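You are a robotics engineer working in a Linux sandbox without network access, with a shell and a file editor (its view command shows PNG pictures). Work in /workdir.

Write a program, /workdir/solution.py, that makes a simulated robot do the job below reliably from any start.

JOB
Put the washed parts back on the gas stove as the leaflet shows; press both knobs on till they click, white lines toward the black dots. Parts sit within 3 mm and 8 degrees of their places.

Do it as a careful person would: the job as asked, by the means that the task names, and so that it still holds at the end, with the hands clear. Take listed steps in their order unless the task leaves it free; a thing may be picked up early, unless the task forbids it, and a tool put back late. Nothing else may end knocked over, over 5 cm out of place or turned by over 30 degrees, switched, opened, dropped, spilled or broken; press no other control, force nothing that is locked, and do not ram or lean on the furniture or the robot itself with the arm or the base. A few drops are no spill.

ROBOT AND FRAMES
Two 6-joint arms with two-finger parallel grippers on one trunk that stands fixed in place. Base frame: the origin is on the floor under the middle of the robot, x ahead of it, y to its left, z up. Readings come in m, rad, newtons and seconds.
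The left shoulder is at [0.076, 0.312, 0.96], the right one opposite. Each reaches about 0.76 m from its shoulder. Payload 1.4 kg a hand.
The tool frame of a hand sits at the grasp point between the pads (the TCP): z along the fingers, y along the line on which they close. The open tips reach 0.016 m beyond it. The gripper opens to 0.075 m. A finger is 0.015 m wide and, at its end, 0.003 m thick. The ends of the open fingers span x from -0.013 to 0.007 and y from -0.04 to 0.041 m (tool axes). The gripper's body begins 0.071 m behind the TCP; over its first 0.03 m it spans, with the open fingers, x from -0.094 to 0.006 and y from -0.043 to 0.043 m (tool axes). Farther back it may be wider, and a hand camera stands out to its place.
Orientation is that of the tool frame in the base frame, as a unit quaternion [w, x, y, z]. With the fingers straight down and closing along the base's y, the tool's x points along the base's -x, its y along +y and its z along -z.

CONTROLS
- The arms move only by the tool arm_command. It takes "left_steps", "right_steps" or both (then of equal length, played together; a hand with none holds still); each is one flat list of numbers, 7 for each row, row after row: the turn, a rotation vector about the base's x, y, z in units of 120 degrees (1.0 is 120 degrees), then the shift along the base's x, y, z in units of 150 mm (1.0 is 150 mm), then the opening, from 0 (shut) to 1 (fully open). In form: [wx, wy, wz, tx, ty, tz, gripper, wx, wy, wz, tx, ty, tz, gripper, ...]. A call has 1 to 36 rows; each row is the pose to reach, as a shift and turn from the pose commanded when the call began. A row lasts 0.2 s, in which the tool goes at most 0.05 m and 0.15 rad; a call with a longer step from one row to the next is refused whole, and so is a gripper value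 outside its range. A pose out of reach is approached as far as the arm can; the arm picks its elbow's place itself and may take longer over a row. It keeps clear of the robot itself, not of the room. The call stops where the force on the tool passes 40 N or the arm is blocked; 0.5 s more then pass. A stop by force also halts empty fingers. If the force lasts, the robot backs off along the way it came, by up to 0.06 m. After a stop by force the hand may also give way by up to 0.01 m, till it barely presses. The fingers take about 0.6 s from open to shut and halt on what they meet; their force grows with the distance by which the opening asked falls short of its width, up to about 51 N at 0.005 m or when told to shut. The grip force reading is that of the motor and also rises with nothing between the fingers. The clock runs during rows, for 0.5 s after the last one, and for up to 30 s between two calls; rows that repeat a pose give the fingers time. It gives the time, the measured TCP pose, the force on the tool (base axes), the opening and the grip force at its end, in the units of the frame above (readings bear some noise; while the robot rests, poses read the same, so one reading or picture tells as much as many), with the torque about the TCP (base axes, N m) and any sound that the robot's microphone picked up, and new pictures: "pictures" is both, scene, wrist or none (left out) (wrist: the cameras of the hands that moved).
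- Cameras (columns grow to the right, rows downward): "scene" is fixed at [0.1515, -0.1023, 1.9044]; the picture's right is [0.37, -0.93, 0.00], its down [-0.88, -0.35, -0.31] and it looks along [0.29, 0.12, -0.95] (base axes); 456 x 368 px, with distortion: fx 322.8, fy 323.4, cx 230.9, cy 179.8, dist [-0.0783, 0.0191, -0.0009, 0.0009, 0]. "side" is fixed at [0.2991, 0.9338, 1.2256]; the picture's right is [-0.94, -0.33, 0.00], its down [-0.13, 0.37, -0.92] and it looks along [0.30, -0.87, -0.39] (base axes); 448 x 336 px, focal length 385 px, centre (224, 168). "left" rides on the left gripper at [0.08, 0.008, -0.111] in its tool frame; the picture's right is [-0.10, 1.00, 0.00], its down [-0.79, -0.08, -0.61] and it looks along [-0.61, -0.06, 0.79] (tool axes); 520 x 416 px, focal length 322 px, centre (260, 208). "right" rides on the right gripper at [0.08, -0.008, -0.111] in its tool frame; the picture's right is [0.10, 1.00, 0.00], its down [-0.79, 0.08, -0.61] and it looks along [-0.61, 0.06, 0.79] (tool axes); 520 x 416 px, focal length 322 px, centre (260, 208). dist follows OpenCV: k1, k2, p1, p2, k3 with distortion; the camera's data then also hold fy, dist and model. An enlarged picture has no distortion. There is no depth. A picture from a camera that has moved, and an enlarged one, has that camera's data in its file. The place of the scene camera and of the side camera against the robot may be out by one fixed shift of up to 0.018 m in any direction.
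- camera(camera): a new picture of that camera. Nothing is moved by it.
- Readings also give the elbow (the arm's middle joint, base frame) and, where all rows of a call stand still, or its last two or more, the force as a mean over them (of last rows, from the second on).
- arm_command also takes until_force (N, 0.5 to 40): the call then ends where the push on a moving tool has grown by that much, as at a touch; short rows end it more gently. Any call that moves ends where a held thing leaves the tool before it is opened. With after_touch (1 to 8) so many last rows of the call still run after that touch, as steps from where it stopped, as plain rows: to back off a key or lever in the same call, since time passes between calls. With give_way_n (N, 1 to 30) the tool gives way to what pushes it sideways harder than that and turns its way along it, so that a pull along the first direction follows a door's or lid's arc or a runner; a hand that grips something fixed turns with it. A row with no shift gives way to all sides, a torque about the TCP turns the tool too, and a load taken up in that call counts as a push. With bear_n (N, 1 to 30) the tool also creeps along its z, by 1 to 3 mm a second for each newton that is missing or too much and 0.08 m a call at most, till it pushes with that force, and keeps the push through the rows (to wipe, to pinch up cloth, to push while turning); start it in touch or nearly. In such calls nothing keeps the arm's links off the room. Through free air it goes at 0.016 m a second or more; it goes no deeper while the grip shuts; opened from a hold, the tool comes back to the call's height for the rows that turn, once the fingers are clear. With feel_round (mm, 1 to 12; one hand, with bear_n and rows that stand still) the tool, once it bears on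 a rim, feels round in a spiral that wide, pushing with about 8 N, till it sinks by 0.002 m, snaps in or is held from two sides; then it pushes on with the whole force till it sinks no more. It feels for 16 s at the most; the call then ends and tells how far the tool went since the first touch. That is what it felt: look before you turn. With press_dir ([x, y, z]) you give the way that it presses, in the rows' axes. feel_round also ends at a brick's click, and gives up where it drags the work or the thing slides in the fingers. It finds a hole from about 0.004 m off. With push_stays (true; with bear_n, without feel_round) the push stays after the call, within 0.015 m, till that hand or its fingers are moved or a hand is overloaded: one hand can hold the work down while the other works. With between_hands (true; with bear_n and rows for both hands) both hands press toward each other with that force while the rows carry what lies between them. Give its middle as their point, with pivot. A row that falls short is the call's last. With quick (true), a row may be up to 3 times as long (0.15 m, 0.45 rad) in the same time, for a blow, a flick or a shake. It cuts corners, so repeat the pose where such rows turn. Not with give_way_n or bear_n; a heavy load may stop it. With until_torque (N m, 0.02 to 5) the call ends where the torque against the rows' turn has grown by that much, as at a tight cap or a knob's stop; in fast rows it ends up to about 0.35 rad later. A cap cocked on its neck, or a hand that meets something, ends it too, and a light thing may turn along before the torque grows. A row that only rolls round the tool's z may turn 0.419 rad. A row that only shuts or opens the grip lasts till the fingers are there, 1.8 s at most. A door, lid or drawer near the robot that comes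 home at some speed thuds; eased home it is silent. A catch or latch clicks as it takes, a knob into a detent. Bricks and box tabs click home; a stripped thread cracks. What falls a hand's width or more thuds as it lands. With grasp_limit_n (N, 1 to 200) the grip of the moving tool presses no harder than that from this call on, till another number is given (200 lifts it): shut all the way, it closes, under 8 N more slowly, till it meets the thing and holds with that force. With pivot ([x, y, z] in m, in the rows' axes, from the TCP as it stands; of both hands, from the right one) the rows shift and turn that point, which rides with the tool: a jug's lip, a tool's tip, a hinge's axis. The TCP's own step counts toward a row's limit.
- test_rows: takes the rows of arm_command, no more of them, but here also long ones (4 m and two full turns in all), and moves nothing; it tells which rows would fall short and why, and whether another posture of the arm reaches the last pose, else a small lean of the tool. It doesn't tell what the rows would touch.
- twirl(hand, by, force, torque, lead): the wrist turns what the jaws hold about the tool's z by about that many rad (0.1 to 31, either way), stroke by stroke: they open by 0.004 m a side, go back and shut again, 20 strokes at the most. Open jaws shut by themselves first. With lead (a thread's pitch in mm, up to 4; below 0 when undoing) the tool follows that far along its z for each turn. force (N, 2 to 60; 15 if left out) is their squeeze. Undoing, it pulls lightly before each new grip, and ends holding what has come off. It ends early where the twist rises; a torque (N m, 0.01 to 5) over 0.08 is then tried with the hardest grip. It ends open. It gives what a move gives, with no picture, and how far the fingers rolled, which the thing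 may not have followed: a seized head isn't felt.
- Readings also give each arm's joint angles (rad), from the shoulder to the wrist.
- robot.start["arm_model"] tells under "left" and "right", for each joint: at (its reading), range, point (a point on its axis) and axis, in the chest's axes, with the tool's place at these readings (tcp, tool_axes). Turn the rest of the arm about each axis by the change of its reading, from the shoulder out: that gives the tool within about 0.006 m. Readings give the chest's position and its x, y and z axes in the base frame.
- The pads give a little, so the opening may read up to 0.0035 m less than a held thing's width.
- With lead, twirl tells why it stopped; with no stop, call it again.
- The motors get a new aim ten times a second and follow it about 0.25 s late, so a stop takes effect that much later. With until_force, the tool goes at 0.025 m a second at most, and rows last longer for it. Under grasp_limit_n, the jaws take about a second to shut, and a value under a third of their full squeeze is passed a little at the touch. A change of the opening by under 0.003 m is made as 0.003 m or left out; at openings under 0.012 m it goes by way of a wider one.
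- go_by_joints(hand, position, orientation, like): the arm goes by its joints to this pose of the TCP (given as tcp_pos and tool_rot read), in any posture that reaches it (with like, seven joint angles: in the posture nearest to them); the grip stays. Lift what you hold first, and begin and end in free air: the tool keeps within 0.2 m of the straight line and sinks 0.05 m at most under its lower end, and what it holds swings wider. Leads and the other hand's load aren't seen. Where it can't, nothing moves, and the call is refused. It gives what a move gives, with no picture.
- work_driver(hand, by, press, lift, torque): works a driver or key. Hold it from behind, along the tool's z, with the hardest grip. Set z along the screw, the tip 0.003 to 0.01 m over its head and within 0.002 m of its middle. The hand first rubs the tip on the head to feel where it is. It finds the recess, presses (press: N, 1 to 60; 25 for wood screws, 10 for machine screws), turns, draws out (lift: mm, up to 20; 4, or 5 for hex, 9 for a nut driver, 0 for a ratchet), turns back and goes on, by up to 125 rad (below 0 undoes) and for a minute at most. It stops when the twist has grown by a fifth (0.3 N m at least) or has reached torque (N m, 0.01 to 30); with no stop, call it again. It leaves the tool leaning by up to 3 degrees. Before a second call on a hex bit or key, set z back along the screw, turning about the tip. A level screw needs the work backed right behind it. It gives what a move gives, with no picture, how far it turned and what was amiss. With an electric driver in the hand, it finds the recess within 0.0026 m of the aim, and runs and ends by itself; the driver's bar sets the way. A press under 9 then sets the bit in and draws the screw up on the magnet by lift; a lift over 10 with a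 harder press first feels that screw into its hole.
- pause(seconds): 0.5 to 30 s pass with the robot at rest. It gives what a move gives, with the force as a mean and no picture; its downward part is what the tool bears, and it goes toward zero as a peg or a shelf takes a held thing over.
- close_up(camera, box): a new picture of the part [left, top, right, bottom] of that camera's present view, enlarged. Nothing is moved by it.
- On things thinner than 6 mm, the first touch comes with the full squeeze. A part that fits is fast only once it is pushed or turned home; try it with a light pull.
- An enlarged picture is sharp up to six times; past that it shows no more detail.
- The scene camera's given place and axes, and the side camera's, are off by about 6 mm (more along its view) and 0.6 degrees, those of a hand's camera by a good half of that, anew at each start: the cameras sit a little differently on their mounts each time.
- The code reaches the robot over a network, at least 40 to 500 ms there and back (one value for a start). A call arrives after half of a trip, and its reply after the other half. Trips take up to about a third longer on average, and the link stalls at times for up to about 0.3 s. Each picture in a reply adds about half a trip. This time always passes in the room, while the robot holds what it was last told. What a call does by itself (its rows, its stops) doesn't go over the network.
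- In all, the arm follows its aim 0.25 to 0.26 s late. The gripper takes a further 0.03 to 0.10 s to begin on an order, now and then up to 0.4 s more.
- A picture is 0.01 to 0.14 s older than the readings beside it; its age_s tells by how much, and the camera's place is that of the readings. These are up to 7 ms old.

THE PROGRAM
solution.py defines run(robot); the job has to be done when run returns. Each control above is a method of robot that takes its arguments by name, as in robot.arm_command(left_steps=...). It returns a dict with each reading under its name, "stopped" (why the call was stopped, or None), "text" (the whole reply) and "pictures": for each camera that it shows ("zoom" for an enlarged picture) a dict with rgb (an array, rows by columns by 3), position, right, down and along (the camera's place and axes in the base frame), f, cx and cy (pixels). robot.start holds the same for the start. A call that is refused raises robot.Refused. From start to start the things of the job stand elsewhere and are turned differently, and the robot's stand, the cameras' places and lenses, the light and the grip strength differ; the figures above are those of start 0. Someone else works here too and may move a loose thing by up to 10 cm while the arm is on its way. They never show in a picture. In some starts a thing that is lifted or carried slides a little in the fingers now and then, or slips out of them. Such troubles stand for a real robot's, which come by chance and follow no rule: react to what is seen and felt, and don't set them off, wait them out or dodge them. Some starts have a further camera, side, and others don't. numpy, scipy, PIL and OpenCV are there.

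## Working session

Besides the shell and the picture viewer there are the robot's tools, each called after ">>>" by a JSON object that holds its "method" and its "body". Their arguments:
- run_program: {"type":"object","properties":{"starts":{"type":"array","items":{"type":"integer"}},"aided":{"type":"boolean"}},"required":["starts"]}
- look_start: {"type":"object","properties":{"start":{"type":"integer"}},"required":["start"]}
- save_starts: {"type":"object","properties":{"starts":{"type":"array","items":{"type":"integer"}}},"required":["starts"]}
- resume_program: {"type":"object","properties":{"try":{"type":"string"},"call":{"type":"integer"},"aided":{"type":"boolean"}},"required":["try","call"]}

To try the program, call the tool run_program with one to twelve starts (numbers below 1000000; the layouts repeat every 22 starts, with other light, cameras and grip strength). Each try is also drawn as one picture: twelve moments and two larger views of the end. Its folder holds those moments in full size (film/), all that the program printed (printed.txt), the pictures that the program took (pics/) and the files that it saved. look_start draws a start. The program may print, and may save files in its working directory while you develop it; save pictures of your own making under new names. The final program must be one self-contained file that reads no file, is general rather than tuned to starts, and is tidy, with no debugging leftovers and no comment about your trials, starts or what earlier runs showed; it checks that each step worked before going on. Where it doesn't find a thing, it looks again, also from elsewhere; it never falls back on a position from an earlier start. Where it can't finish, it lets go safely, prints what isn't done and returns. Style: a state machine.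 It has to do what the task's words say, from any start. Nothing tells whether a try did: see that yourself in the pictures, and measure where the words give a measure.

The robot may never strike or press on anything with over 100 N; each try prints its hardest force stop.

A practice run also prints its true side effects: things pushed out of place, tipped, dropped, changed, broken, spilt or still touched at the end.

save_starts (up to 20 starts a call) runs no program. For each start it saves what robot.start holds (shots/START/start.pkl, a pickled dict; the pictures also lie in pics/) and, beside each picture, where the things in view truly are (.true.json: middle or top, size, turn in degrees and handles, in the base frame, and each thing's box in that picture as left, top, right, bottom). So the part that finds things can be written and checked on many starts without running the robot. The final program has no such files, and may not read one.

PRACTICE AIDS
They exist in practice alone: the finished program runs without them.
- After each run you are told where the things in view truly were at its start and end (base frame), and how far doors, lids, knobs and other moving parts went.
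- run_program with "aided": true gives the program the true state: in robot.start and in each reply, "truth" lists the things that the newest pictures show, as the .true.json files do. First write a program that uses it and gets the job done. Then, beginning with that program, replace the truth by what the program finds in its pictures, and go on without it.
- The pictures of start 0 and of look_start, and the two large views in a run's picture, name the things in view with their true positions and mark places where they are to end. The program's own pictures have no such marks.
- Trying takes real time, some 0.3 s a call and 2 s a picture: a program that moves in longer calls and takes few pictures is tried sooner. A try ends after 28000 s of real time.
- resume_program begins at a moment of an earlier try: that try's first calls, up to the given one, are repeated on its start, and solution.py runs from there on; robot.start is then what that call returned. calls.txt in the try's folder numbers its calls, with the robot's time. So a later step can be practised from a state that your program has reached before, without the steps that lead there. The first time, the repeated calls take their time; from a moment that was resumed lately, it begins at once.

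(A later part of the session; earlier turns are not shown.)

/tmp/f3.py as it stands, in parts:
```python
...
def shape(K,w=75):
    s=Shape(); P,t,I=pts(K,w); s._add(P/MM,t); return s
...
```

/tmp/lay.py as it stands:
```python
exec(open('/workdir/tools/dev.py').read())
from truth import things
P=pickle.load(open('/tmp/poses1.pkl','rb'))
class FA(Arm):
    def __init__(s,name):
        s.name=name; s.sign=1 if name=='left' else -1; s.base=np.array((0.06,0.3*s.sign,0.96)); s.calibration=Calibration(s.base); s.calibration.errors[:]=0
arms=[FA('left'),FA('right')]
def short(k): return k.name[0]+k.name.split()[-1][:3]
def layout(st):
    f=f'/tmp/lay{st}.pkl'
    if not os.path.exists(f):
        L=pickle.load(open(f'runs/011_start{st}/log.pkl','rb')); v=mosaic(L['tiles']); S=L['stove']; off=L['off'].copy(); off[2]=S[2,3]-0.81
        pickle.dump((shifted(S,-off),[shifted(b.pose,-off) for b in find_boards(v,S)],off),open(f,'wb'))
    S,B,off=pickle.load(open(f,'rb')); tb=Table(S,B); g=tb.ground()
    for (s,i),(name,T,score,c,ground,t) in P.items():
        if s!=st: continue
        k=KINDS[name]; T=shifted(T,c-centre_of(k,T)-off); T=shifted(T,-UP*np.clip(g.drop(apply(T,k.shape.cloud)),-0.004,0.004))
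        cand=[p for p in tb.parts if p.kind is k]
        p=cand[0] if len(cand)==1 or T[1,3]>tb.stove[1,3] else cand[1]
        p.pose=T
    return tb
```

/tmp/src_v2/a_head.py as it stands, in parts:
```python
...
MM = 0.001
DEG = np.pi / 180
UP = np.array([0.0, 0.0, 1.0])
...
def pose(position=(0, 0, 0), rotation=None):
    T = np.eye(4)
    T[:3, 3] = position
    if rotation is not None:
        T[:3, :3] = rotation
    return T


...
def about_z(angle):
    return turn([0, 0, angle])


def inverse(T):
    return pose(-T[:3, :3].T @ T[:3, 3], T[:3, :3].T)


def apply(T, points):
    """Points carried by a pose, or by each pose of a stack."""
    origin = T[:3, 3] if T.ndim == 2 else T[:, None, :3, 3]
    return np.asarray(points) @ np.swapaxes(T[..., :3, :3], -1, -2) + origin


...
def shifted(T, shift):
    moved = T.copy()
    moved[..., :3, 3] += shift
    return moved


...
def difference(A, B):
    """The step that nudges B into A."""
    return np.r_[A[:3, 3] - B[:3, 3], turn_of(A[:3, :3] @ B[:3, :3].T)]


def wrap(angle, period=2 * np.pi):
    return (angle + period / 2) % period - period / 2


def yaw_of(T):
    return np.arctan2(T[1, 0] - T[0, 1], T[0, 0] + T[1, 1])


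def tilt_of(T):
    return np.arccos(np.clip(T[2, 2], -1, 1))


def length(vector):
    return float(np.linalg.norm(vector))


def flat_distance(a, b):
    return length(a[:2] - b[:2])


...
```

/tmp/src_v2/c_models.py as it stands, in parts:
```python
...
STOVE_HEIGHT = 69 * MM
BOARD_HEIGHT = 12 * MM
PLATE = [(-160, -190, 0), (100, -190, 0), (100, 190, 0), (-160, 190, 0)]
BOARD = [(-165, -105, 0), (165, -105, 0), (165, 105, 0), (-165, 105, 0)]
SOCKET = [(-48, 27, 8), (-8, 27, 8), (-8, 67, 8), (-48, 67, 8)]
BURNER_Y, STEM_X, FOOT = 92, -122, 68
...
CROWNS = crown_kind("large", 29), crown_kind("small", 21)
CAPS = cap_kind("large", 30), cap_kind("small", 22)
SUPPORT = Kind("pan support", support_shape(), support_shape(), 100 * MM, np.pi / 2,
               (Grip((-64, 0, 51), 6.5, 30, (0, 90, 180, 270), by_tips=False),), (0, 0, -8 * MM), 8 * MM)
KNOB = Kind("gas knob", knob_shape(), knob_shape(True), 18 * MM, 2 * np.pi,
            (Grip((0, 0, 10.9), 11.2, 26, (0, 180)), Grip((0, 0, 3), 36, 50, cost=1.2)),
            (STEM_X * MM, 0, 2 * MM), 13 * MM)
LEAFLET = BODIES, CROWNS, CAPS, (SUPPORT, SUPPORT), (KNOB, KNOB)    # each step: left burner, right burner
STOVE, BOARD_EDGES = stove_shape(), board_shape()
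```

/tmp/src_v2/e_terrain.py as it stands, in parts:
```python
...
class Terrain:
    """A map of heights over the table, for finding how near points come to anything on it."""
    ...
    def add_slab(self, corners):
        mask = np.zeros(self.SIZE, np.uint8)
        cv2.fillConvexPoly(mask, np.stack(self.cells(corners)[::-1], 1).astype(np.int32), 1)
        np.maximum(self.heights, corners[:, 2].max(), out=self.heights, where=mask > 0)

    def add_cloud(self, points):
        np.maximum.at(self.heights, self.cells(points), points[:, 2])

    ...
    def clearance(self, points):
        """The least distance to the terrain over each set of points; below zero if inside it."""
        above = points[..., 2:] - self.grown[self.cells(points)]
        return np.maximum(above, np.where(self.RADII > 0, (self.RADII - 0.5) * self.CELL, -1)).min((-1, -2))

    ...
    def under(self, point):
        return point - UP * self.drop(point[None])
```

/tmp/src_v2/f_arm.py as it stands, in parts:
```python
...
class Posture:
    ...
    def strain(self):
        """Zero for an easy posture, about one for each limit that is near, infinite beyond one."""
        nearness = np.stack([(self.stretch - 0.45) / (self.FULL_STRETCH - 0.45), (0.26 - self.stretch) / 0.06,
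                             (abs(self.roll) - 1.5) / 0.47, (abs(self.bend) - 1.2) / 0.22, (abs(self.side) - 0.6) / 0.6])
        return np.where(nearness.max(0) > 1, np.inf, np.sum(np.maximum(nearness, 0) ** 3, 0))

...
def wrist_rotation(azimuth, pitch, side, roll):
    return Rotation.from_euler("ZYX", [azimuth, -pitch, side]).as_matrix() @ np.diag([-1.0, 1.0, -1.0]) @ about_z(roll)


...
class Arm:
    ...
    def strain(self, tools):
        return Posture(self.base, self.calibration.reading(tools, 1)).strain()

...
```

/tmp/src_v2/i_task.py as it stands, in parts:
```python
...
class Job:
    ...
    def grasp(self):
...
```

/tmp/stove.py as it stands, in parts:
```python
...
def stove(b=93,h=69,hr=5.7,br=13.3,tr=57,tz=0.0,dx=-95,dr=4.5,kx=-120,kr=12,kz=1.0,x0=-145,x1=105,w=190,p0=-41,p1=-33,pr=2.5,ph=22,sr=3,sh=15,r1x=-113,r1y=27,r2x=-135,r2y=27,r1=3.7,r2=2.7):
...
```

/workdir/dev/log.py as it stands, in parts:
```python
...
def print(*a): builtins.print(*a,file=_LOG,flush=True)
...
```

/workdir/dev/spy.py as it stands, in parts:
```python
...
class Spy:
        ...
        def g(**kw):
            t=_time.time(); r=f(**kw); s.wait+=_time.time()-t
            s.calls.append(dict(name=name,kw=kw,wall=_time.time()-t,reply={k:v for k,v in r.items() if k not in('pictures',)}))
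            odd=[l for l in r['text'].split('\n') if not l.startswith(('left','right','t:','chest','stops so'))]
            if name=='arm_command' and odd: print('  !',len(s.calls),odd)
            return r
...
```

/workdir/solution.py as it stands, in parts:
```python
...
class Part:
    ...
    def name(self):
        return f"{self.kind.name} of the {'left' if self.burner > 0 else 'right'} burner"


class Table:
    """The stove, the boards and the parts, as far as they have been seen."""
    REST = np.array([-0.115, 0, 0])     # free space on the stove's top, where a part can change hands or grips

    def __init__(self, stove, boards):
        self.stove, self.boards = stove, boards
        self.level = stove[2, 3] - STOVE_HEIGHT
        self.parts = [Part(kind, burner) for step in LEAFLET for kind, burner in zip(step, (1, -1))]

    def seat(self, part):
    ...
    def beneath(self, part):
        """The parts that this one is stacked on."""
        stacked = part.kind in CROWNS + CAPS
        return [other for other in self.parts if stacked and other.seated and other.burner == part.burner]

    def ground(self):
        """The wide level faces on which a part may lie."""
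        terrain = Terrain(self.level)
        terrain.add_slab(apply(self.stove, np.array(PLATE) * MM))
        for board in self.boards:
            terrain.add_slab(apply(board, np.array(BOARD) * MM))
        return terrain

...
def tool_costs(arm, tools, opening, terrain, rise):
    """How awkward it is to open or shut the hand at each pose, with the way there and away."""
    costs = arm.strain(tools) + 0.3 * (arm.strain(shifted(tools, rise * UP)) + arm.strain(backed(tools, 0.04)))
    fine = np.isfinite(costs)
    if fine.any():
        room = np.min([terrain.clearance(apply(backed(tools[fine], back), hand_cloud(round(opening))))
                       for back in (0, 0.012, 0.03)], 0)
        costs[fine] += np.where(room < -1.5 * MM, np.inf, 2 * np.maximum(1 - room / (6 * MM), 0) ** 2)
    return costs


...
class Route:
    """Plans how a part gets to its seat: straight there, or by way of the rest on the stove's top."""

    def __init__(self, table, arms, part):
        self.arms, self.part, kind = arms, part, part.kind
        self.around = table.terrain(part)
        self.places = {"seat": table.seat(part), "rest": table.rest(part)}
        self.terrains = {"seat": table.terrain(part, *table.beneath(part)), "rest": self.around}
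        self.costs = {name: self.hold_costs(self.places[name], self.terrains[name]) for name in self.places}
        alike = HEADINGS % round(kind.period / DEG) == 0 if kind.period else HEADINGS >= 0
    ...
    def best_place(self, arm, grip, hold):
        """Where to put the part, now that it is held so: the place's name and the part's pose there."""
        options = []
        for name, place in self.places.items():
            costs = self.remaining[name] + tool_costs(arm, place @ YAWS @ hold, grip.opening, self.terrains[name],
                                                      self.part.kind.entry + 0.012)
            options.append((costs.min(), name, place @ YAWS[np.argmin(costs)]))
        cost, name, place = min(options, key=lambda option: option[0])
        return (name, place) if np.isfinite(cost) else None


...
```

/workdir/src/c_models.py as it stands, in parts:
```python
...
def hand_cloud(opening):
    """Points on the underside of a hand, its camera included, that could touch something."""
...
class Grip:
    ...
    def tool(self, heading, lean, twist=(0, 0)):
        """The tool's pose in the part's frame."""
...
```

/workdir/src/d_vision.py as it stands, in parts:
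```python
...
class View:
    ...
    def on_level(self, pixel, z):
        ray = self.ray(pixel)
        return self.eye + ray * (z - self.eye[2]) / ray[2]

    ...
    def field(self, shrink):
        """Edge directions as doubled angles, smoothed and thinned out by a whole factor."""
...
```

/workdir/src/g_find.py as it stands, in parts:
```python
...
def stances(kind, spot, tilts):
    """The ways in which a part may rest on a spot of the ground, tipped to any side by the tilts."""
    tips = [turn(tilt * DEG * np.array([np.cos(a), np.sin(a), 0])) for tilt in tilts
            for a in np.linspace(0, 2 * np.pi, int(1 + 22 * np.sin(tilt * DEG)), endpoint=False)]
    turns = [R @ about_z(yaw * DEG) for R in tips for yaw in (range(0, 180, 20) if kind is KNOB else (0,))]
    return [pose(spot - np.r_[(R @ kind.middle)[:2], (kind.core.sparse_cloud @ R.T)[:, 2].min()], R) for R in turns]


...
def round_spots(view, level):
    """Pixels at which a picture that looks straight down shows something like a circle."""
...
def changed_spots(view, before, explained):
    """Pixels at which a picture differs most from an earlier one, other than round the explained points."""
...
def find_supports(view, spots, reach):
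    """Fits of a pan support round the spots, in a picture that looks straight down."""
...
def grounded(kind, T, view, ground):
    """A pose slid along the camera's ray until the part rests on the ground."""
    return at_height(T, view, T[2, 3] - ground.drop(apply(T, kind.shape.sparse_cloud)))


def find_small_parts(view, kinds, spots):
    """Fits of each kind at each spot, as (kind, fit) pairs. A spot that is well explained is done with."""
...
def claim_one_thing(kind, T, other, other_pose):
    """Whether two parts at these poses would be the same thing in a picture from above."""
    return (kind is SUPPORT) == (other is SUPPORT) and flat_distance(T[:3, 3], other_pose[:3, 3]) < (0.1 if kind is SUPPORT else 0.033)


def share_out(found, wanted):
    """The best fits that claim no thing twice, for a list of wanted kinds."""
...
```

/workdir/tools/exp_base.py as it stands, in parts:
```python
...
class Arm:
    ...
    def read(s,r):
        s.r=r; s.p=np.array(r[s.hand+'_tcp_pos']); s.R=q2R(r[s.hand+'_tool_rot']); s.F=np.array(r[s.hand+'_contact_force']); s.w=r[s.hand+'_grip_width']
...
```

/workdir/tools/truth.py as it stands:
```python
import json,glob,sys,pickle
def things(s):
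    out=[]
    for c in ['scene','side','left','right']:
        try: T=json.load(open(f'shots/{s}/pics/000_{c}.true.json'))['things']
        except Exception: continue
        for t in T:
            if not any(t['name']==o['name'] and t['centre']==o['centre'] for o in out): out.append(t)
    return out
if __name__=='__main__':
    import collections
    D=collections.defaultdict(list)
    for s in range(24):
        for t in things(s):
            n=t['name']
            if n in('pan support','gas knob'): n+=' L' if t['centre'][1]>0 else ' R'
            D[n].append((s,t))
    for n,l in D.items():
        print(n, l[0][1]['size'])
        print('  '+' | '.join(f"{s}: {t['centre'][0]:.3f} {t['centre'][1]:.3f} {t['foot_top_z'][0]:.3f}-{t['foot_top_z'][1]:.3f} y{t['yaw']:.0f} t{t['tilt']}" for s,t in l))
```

```bash
cd /workdir && cat > src/h_plan.py <<'E'
# ---------------------------------------------------------------- what is where

@dataclass(eq=False)
class Part:
    kind: Kind
    burner: int                 # 1 for the left one, -1 for the right one
    pose: np.ndarray = None     # None while it is in the hand or not found
    seated: bool = False
    clicked: bool = False
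    tries: int = 0
    lost_at: list = field(default_factory=list)         # where it left the hand
    not_found_at: list = field(default_factory=list)    # where a hand went for it in vain

    @property
    def name(self):
        return f"{self.kind.name} of the {'left' if self.burner > 0 else 'right'} burner"

    @property
    def middle(self):
        return apply(self.pose, self.kind.middle)

    def ruled_out(self, spot):
        return sum(flat_distance(spot, tried) < 0.025 for tried in self.not_found_at) >= 2


class Table:
    """The stove, the boards and the parts, as far as they have been seen."""
    REST = np.array([-0.115, 0, 0])     # free space on the stove's top, where a part can change hands or grips

    def __init__(self, stove, boards):
        self.stove, self.boards = stove, boards
        self.level = stove[2, 3] - STOVE_HEIGHT
        self.parts = [Part(kind, burner) for step in LEAFLET for kind, burner in zip(step, (1, -1))]
        self.first_view = self.first_cloud = None

    def seat(self, part):
        return self.stove @ pose(np.add(part.kind.seat, (0, part.burner * BURNER_Y * MM, 0)))

    def rest(self, part):
        return self.stove @ pose(self.REST - UP * part.kind.shape.cloud[:, 2].min())

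    def in_place(self, part):
        miss = difference(part.pose, self.seat(part))
        askew = abs(wrap(yaw_of(part.pose) - yaw_of(self.stove), part.kind.period)) if part.kind.period else 0
        leeway = 2.5 if part.clicked else 1
        return (length(miss[:2]) < 4 * MM * leeway and miss[2] < 1.8 * MM * leeway and askew < 7.5 * DEG * leeway
                and tilt_of(part.pose) < (2 if part.kind is SUPPORT else 4) * DEG * leeway and part.clicked == (part.kind is KNOB))

    def beneath(self, part):
        """The parts that this one is stacked on."""
        stacked = part.kind in CROWNS + CAPS
        return [other for other in self.parts if stacked and other.seated and other.burner == part.burner]

    def ground(self):
        """The wide level faces on which a part may lie."""
        terrain = Terrain(self.level)
        terrain.add_slab(apply(self.stove, np.array(PLATE) * MM))
        for board in self.boards:
            terrain.add_slab(apply(board, np.array(BOARD) * MM))
        return terrain

    def terrain(self, *without):
        terrain = self.ground()
        terrain.add_cloud(apply(self.stove, STOVE.cloud))
        for board in self.boards:
            terrain.add_slab(apply(board, np.array(SOCKET) * MM))
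        for part in self.parts:
            if part.pose is not None and part not in without:
                terrain.add_cloud(apply(part.pose, part.kind.shape.cloud))
        return terrain

    def cloud(self, parts):
        return np.vstack([np.zeros((0, 3))] + [apply(part.pose, part.kind.shape.sparse_cloud) for part in parts if part.pose is not None])

    def locate(self, view):
        """Find all parts that are not seated in a picture from above; else give each its likeliest spot."""
        ground = self.ground()
        seated = [part for part in self.parts if part.seated]
        loose = [part for part in self.parts if not part.seated]

        def on_ground(pixel):
            floor = ground.under(view.on_level(pixel, self.level + 0.03))[2]
            return view.on_level(pixel, floor + 0.018) - 0.018 * UP

        def beside_stove(spot):
            x, y, _ = apply(inverse(self.stove), spot)
            return -0.27 < x < 0.24 and abs(y) < 0.57 and (abs(y) > 0.2 or x < -0.15)

        def credible(kind, fit):
            mistaken = any(claim_one_thing(kind, fit.pose, part.kind, part.pose) for part in seated if kind not in CROWNS + CAPS
                           or part.kind in CAPS or (part.kind in CROWNS and kind in CROWNS))
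            return not mistaken and not any(part.ruled_out(apply(fit.pose, kind.middle)) for part in loose if part.kind is kind)

        leads = [ground.under(part.middle) for part in loose if part.pose is not None]
        if self.first_view:
            explained = np.vstack([self.first_cloud, self.cloud(seated)])
            leads = [on_ground(pixel) for pixel in changed_spots(view, self.first_view, explained)[:6]] + leads
        leads += [spot for part in loose for spot in part.lost_at]
        rounds = [on_ground(pixel) for pixel in round_spots(view, self.level + 0.026)]
        rounds = [spot for spot in rounds if beside_stove(spot) or any(flat_distance(spot, lead) < 0.05 for lead in leads)][:30]
        kinds = [part.kind for part in loose]
        found = find_small_parts(view, list(dict.fromkeys(kind for kind in kinds if kind is not SUPPORT)), rounds + leads)
        if SUPPORT in kinds:
            sides = [apply(self.stove, (0, 0.4 * side, BOARD_HEIGHT / 2 - STOVE_HEIGHT)) for side in (1, -1)]
            found += find_supports(view, sides, 0.2) + find_supports(view, [self.stove[:3, 3]] if seated else [], 0.22)
        for part in loose:
            part.pose = None
        chosen = share_out([pair for pair in found if credible(*pair)], kinds)
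        for kind, fit in sorted(chosen, key=lambda pair: -pair[1].pose[1, 3]):
            free = [part for part in loose if part.kind is kind and part.pose is None]
            alone = sum(other is kind for other, _ in chosen) < len(free) == 2
            part = free[int(alone and fit.pose[1, 3] < self.stove[1, 3])]
            part.pose = grounded(kind, fit.pose, view, ground)
            print(f"  found {part.name} s{fit.score:.2f} m{fit.merit:.0f} t{tilt_of(fit.pose)/DEG:.0f}", (difference(part.pose, self.stove)[:3] / MM).round())  #D
        if self.first_view is None:
            self.first_view, self.first_cloud = view, self.cloud(loose)
        for part in (part for part in loose if part.pose is None):
            others = [other for other in self.parts if other.pose is not None and other.kind is not SUPPORT]
            spots = part.lost_at + [spot for spot in leads + rounds if all(flat_distance(spot, other.middle) > 0.03 for other in others)]
            part.pose = next((stances(part.kind, spot, (0,))[0] for spot in spots if not part.ruled_out(spot)), None)
            print(f"  guessed {part.name}", None if part.pose is None else (difference(part.pose, self.stove)[:3] / MM).round())  #D


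# ---------------------------------------------------------------- how to move a part

LEANS, HEADINGS = np.arange(-40, 71, 5), np.arange(0, 360, 10)
YAWS = np.array([pose(rotation=about_z(heading * DEG)) for heading in HEADINGS])
WRIST_TURNS = np.array([pose(rotation=wrist_rotation(0, *np.array(angles) * DEG))
                        for angles in itertools.product(range(-60, 81, 10), range(-60, 61, 15), range(-105, 106, 15))])
CHANGE_OF_HAND, CHANGE_OF_GRIP, TIPPING = 1.0, 2.5, 9.0     # costs of detours, in the units of an arm's strain


def backed(tools, distance):
    return tools @ pose((0, 0, -distance))


def tool_costs(arm, tools, opening, terrain, rise):
    """How awkward it is to open or shut the hand at each pose, with the way there and away."""
    costs = arm.strain(tools) + 0.3 * (arm.strain(shifted(tools, rise * UP)) + arm.strain(backed(tools, 0.04)))
    fine = np.isfinite(costs)
    if fine.any():
        room = np.min([terrain.clearance(apply(backed(tools[fine], back), hand_cloud(round(opening))))
                       for back in (0, 0.012, 0.03)], 0)
        costs[fine] += np.where(room < -1.5 * MM, np.inf, 2 * np.maximum(1 - room / (6 * MM), 0) ** 2)
    return costs


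@lru_cache(None)
def holds(grip, twist=(0, 0)):
    """Tool poses in a part's frame by lean and heading, and what each costs in itself."""
    tools = np.array([YAWS @ grip.tool(0, lean, twist) for lean in LEANS])
    costs = np.where(np.isin(HEADINGS, grip.headings), grip.cost, np.inf) + ((LEANS[:, None] - 15) / 40) ** 2
    return tools, costs + (twist != (0, 0)) * (0.7 + (length(twist) / 15) ** 2 / 2)


@dataclass
class Grasp:
    arm: Arm
    grip: Grip
    opening: float
    tool: np.ndarray            # where the open hand goes, in the part's frame
    shut: np.ndarray            # where it is in that frame once the part has followed the jaws
    cost: float


class Route:
    """Plans how a part gets to its seat: straight there, or by way of the rest on the stove's top."""

    def __init__(self, table, arms, part):
        self.table, self.arms, self.part, kind = table, arms, part, part.kind
        self.origin = table.ground().under(part.middle)
        self.rise = kind.entry + 0.012
        self.around = table.terrain(part)
        self.places = {"seat": table.seat(part), "rest": table.rest(part)}
        self.terrains = {"seat": table.terrain(part, *table.beneath(part)), "rest": self.around}
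        self.costs = {(name, arm, grip): self.hold_costs(arm, grip, (0, 0), self.places[name], self.terrains[name])
                      for name in self.places for arm in arms for grip in kind.grips}
        alike = HEADINGS % round(kind.period / DEG) == 0 if kind.period else HEADINGS >= 0
        self.remaining = {"seat": np.where(alike, 0, np.inf), "rest": np.full(len(HEADINGS), np.inf)}
        for _ in range(0 if kind is SUPPORT else 2):
            ways = [(self.costs["rest", arm, grip], self.onward(arm, grip) + holds(grip)[1]) for arm in arms for grip in kind.grips]
            self.remaining["rest"] = CHANGE_OF_GRIP + np.min([[(np.roll(there, -k, -1) + on).min() for k in range(len(HEADINGS))]
                                                              for there, on in ways], 0)

    def hold_costs(self, arm, grip, twist, place, terrain):
        tools, own = holds(grip, twist)
        costs, allowed = own.copy(), np.isfinite(own)
        costs[allowed] = tool_costs(arm, place @ tools[allowed], self.opening(grip, twist), terrain, self.rise)
        return costs

    def opening(self, grip, twist):
        return min(75, grip.opening + 0.5 * length(twist))

    def onward(self, arm, grip):
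        """For each hold, the cost of the best way on from there."""
        tools = holds(grip)[0]
        tipping = TIPPING + np.arccos(-tools[..., 2, 2]) / (10 * DEG)
        return np.min([tipping] + [np.roll(self.carried(name, arm, grip), -k, -1) + cost for name, costs in self.remaining.items()
                                   for k, cost in enumerate(costs)], 0)

    def carried(self, name, arm, grip):
        return self.costs[name, arm, grip]

    def best_grasp(self, present):
        """The best way to take the part where it lies now; None if it is out of reach."""
        best = None
        for arm, grip in itertools.product(self.arms, self.part.kind.grips):
            onward = self.onward(arm, grip) + CHANGE_OF_HAND * (present not in (arm, None))
            for twist in ((0, 0), *grip.twists):
                tools, own = holds(grip, twist)
                if best is None or (own + onward).min() < best.cost:
                    total = self.hold_costs(arm, grip, twist, self.part.pose, self.around) + own + onward
                    at = np.unravel_index(np.argmin(total), total.shape)
                    if total[at] < (best.cost if best else np.inf):
                        best = Grasp(arm, grip, self.opening(grip, twist), tools[at], holds(grip)[0][at], total[at])
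        return best

    def cost_at(self, name, grasp, tools):
        return tool_costs(grasp.arm, tools, grasp.grip.opening, self.terrains[name], self.rise)

    def best_place(self, grasp, hold, names):
        """Where to put the part, now that it is held so: the place's name and the part's pose there."""
        options = []
        for name in names:
            costs = self.remaining[name] + self.cost_at(name, grasp, self.places[name] @ YAWS @ hold)
            options.append((costs.min(), name, self.places[name] @ YAWS[np.argmin(costs)]))
        cost, name, place = min(options, key=lambda option: option[0])
        return (name, place) if np.isfinite(cost) else ("rest", self.most_upright(grasp, hold))

    def most_upright(self, grasp, hold):
        """A pose in which the part can be let go so that it tips as upright as this hold allows."""
        kind, options = self.part.kind, []
        for spot in [self.origin] + [apply(self.table.stove, Table.REST)] * (kind is not SUPPORT):
            azimuth = np.arctan2(*(spot - grasp.arm.base)[1::-1])
            places = pose(rotation=about_z(azimuth)) @ WRIST_TURNS @ inverse(hold)
            lowest = apply(places, kind.shape.sparse_cloud)[..., 2].min(1)
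            places = shifted(places, spot - np.c_[apply(places, kind.middle[None])[:, 0, :2], lowest])
            costs = self.cost_at("rest", grasp, places @ hold) + (np.arccos(np.clip(places[:, 2, 2], -1, 1)) / (15 * DEG)) ** 2
            options.append((costs.min(), places[np.argmin(costs)]))
        cost, place = min(options, key=lambda option: option[0])
        return place if np.isfinite(cost) else None

E
python - <<'E'
s=open('/workdir/src/h_plan.py').read()
s=s.replace('''    def carried(self, name, arm, grip):
        return self.costs[name, arm, grip]

''','').replace("self.carried(name, arm, grip)","self.costs[name, arm, grip]")
open('/workdir/src/h_plan.py','w').write(s)
E
cat > /tmp/t8.py <<'E'
exec(open('/tmp/lay.py').read())
for st in map(int,sys.argv[1:]):
    tb=layout(st); row=[]; t0=time.time()
    for p in tb.parts:
        if p.pose is None: row.append(short(p.kind)+' ??'); continue
        txt=short(p.kind)
        for leg in range(3):
            r=Route(tb,arms,p); g=r.best_grasp(None)
            if g is None: txt+=' NONE'; break
            pl=r.best_place(g,g.shut,('seat','rest')); tw=length(difference(g.tool,g.shut)[3:])/DEG
            txt+=f" {g.arm.name[0].upper()}g{p.kind.grips.index(g.grip)} l{np.arccos(-g.shut[2,2])/DEG:.0f}"+(f" tw{tw:.0f}" if tw>1 else '')+(f" c{g.cost:.1f}" if leg==0 else '')
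            p.pose=pl[1]
            if pl[0]=='seat': break
        p.seated=True; p.pose=tb.seat(p); row.append(txt)
    print(st,round(tb.stove[1,3],2),' | '.join(row),round(time.time()-t0))
E
python /tmp/t8.py 1 2 5 7 9 11 12 13 21 | cut -c1-330
```

```text
1 0.0 lbod Lg0 l40 c0.4 | sbod Rg0 l45 c0.6 | lcro Lg0 l50 c1.2 | scro Lg1 l25 c4.2 Rg1 l40 | lcap Lg0 l40 c0.9 | scap Rg0 l40 c0.4 | psup Lg0 l40 c0.4 | psup Rg0 l30 c0.2 | gkno Lg0 l25 c0.1 | gkno Rg1 l30 c0.5 3
2 -0.15 lbod Lg0 l50 c1.3 | sbod Rg0 l40 c0.5 | lcro Rg0 l40 c0.8 | scro Rg1 l60 c4.7 | lcap Rg0 l40 c0.9 | scap Rg1 l30 c2.6 | psup Lg0 l55 c1.0 | psup Rg0 l60 tw20 c3.3 | gkno Lg1 l45 c0.9 | gkno Rg1 l45 c4.0 Rg1 l10 3
5 -0.1 lbod Lg0 l45 c0.8 | sbod Rg0 l35 c0.4 | lcro Rg1 l45 c1.7 | scro Rg1 l50 c1.7 | lcap Rg0 l50 c1.1 | scap Rg0 l35 c0.3 | psup Lg0 l45 c0.6 | psup Rg0 l55 c1.1 | gkno Lg1 l35 c0.7 | gkno Rg2 l70 c5.3 3
7 -0.05 lbod Lg0 l50 c2.4 | sbod Rg0 l40 c0.5 | lcro Lg1 l50 c2.1 | scro Lg1 l30 c4.3 Rg1 l35 | lcap Lg0 l45 c1.0 | scap Rg0 l35 c0.7 | psup Lg0 l45 c0.7 | psup Rg0 l40 c0.5 | gkno Lg2 l25 c4.0 | gkno Rg0 l20 c0.1 3
9 -0.1 lbod Lg0 l50 c0.8 | sbod Rg0 l40 c0.5 | lcro Rg0 l45 c1.1 | scro Lg1 l40 c4.4 Rg1 l35 | lcap Rg0 l45 c1.2 | scap Rg0 l35 c0.3 | psup Lg0 l40 c0.5 | psup Rg0 l60 c1.3 | gkno Lg2 l30 c3.3 | gkno Rg1 l15 c0.3 3
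11 -0.1 lbod Lg0 l50 c1.0 | sbod Rg0 l40 c0.5 | lcro Rg0 l45 c1.3 | scro Rg1 l55 c1.7 | lcap Rg0 l50 c1.1 | scap Rg1 l30 c2.6 | psup Lg0 l55 c1.1 | psup Rg0 l30 c0.2 | gkno Lg1 l35 c0.7 | gkno Rg0 l5 tw15 c2.6 3
12 -0.1 lbod Lg0 l40 c3.7 Rg0 l45 | sbod Rg0 l40 c0.5 | lcro Rg0 l45 c1.2 | scro Rg1 l35 c0.9 | lcap Rg0 l50 c1.2 | scap Rg0 l35 c0.3 | psup Lg0 l40 c0.5 | psup Rg0 l45 c0.7 | gkno Lg1 l35 c0.7 | gkno Rg0 l25 c0.2 3
13 0.0 lbod Lg0 l30 c3.2 Lg0 l40 | sbod Rg0 l45 c0.9 | lcro Lg0 l40 c0.9 | scro Lg0 l55 c1.6 | lcap Lg0 l40 c0.8 | scap Rg0 l40 c0.8 | psup Lg0 l65 c2.2 | psup Rg0 l60 c1.6 | gkno Lg0 l20 c0.0 | gkno Rg0 l15 tw15 c1.8 3
21 -0.15 lbod Lg0 l50 c1.6 | sbod Rg0 l30 c0.2 | lcro Rg0 l40 c1.0 | scro Lg1 l45 c4.6 Rg1 l30 | lcap Rg0 l45 c1.0 | scap Rg0 l35 c0.8 | psup Lg0 l50 c0.9 | psup Rg0 l45 c0.8 | gkno Lg0 l40 c0.4 | gkno Rg1 l10 tw12 c1.4 3
```

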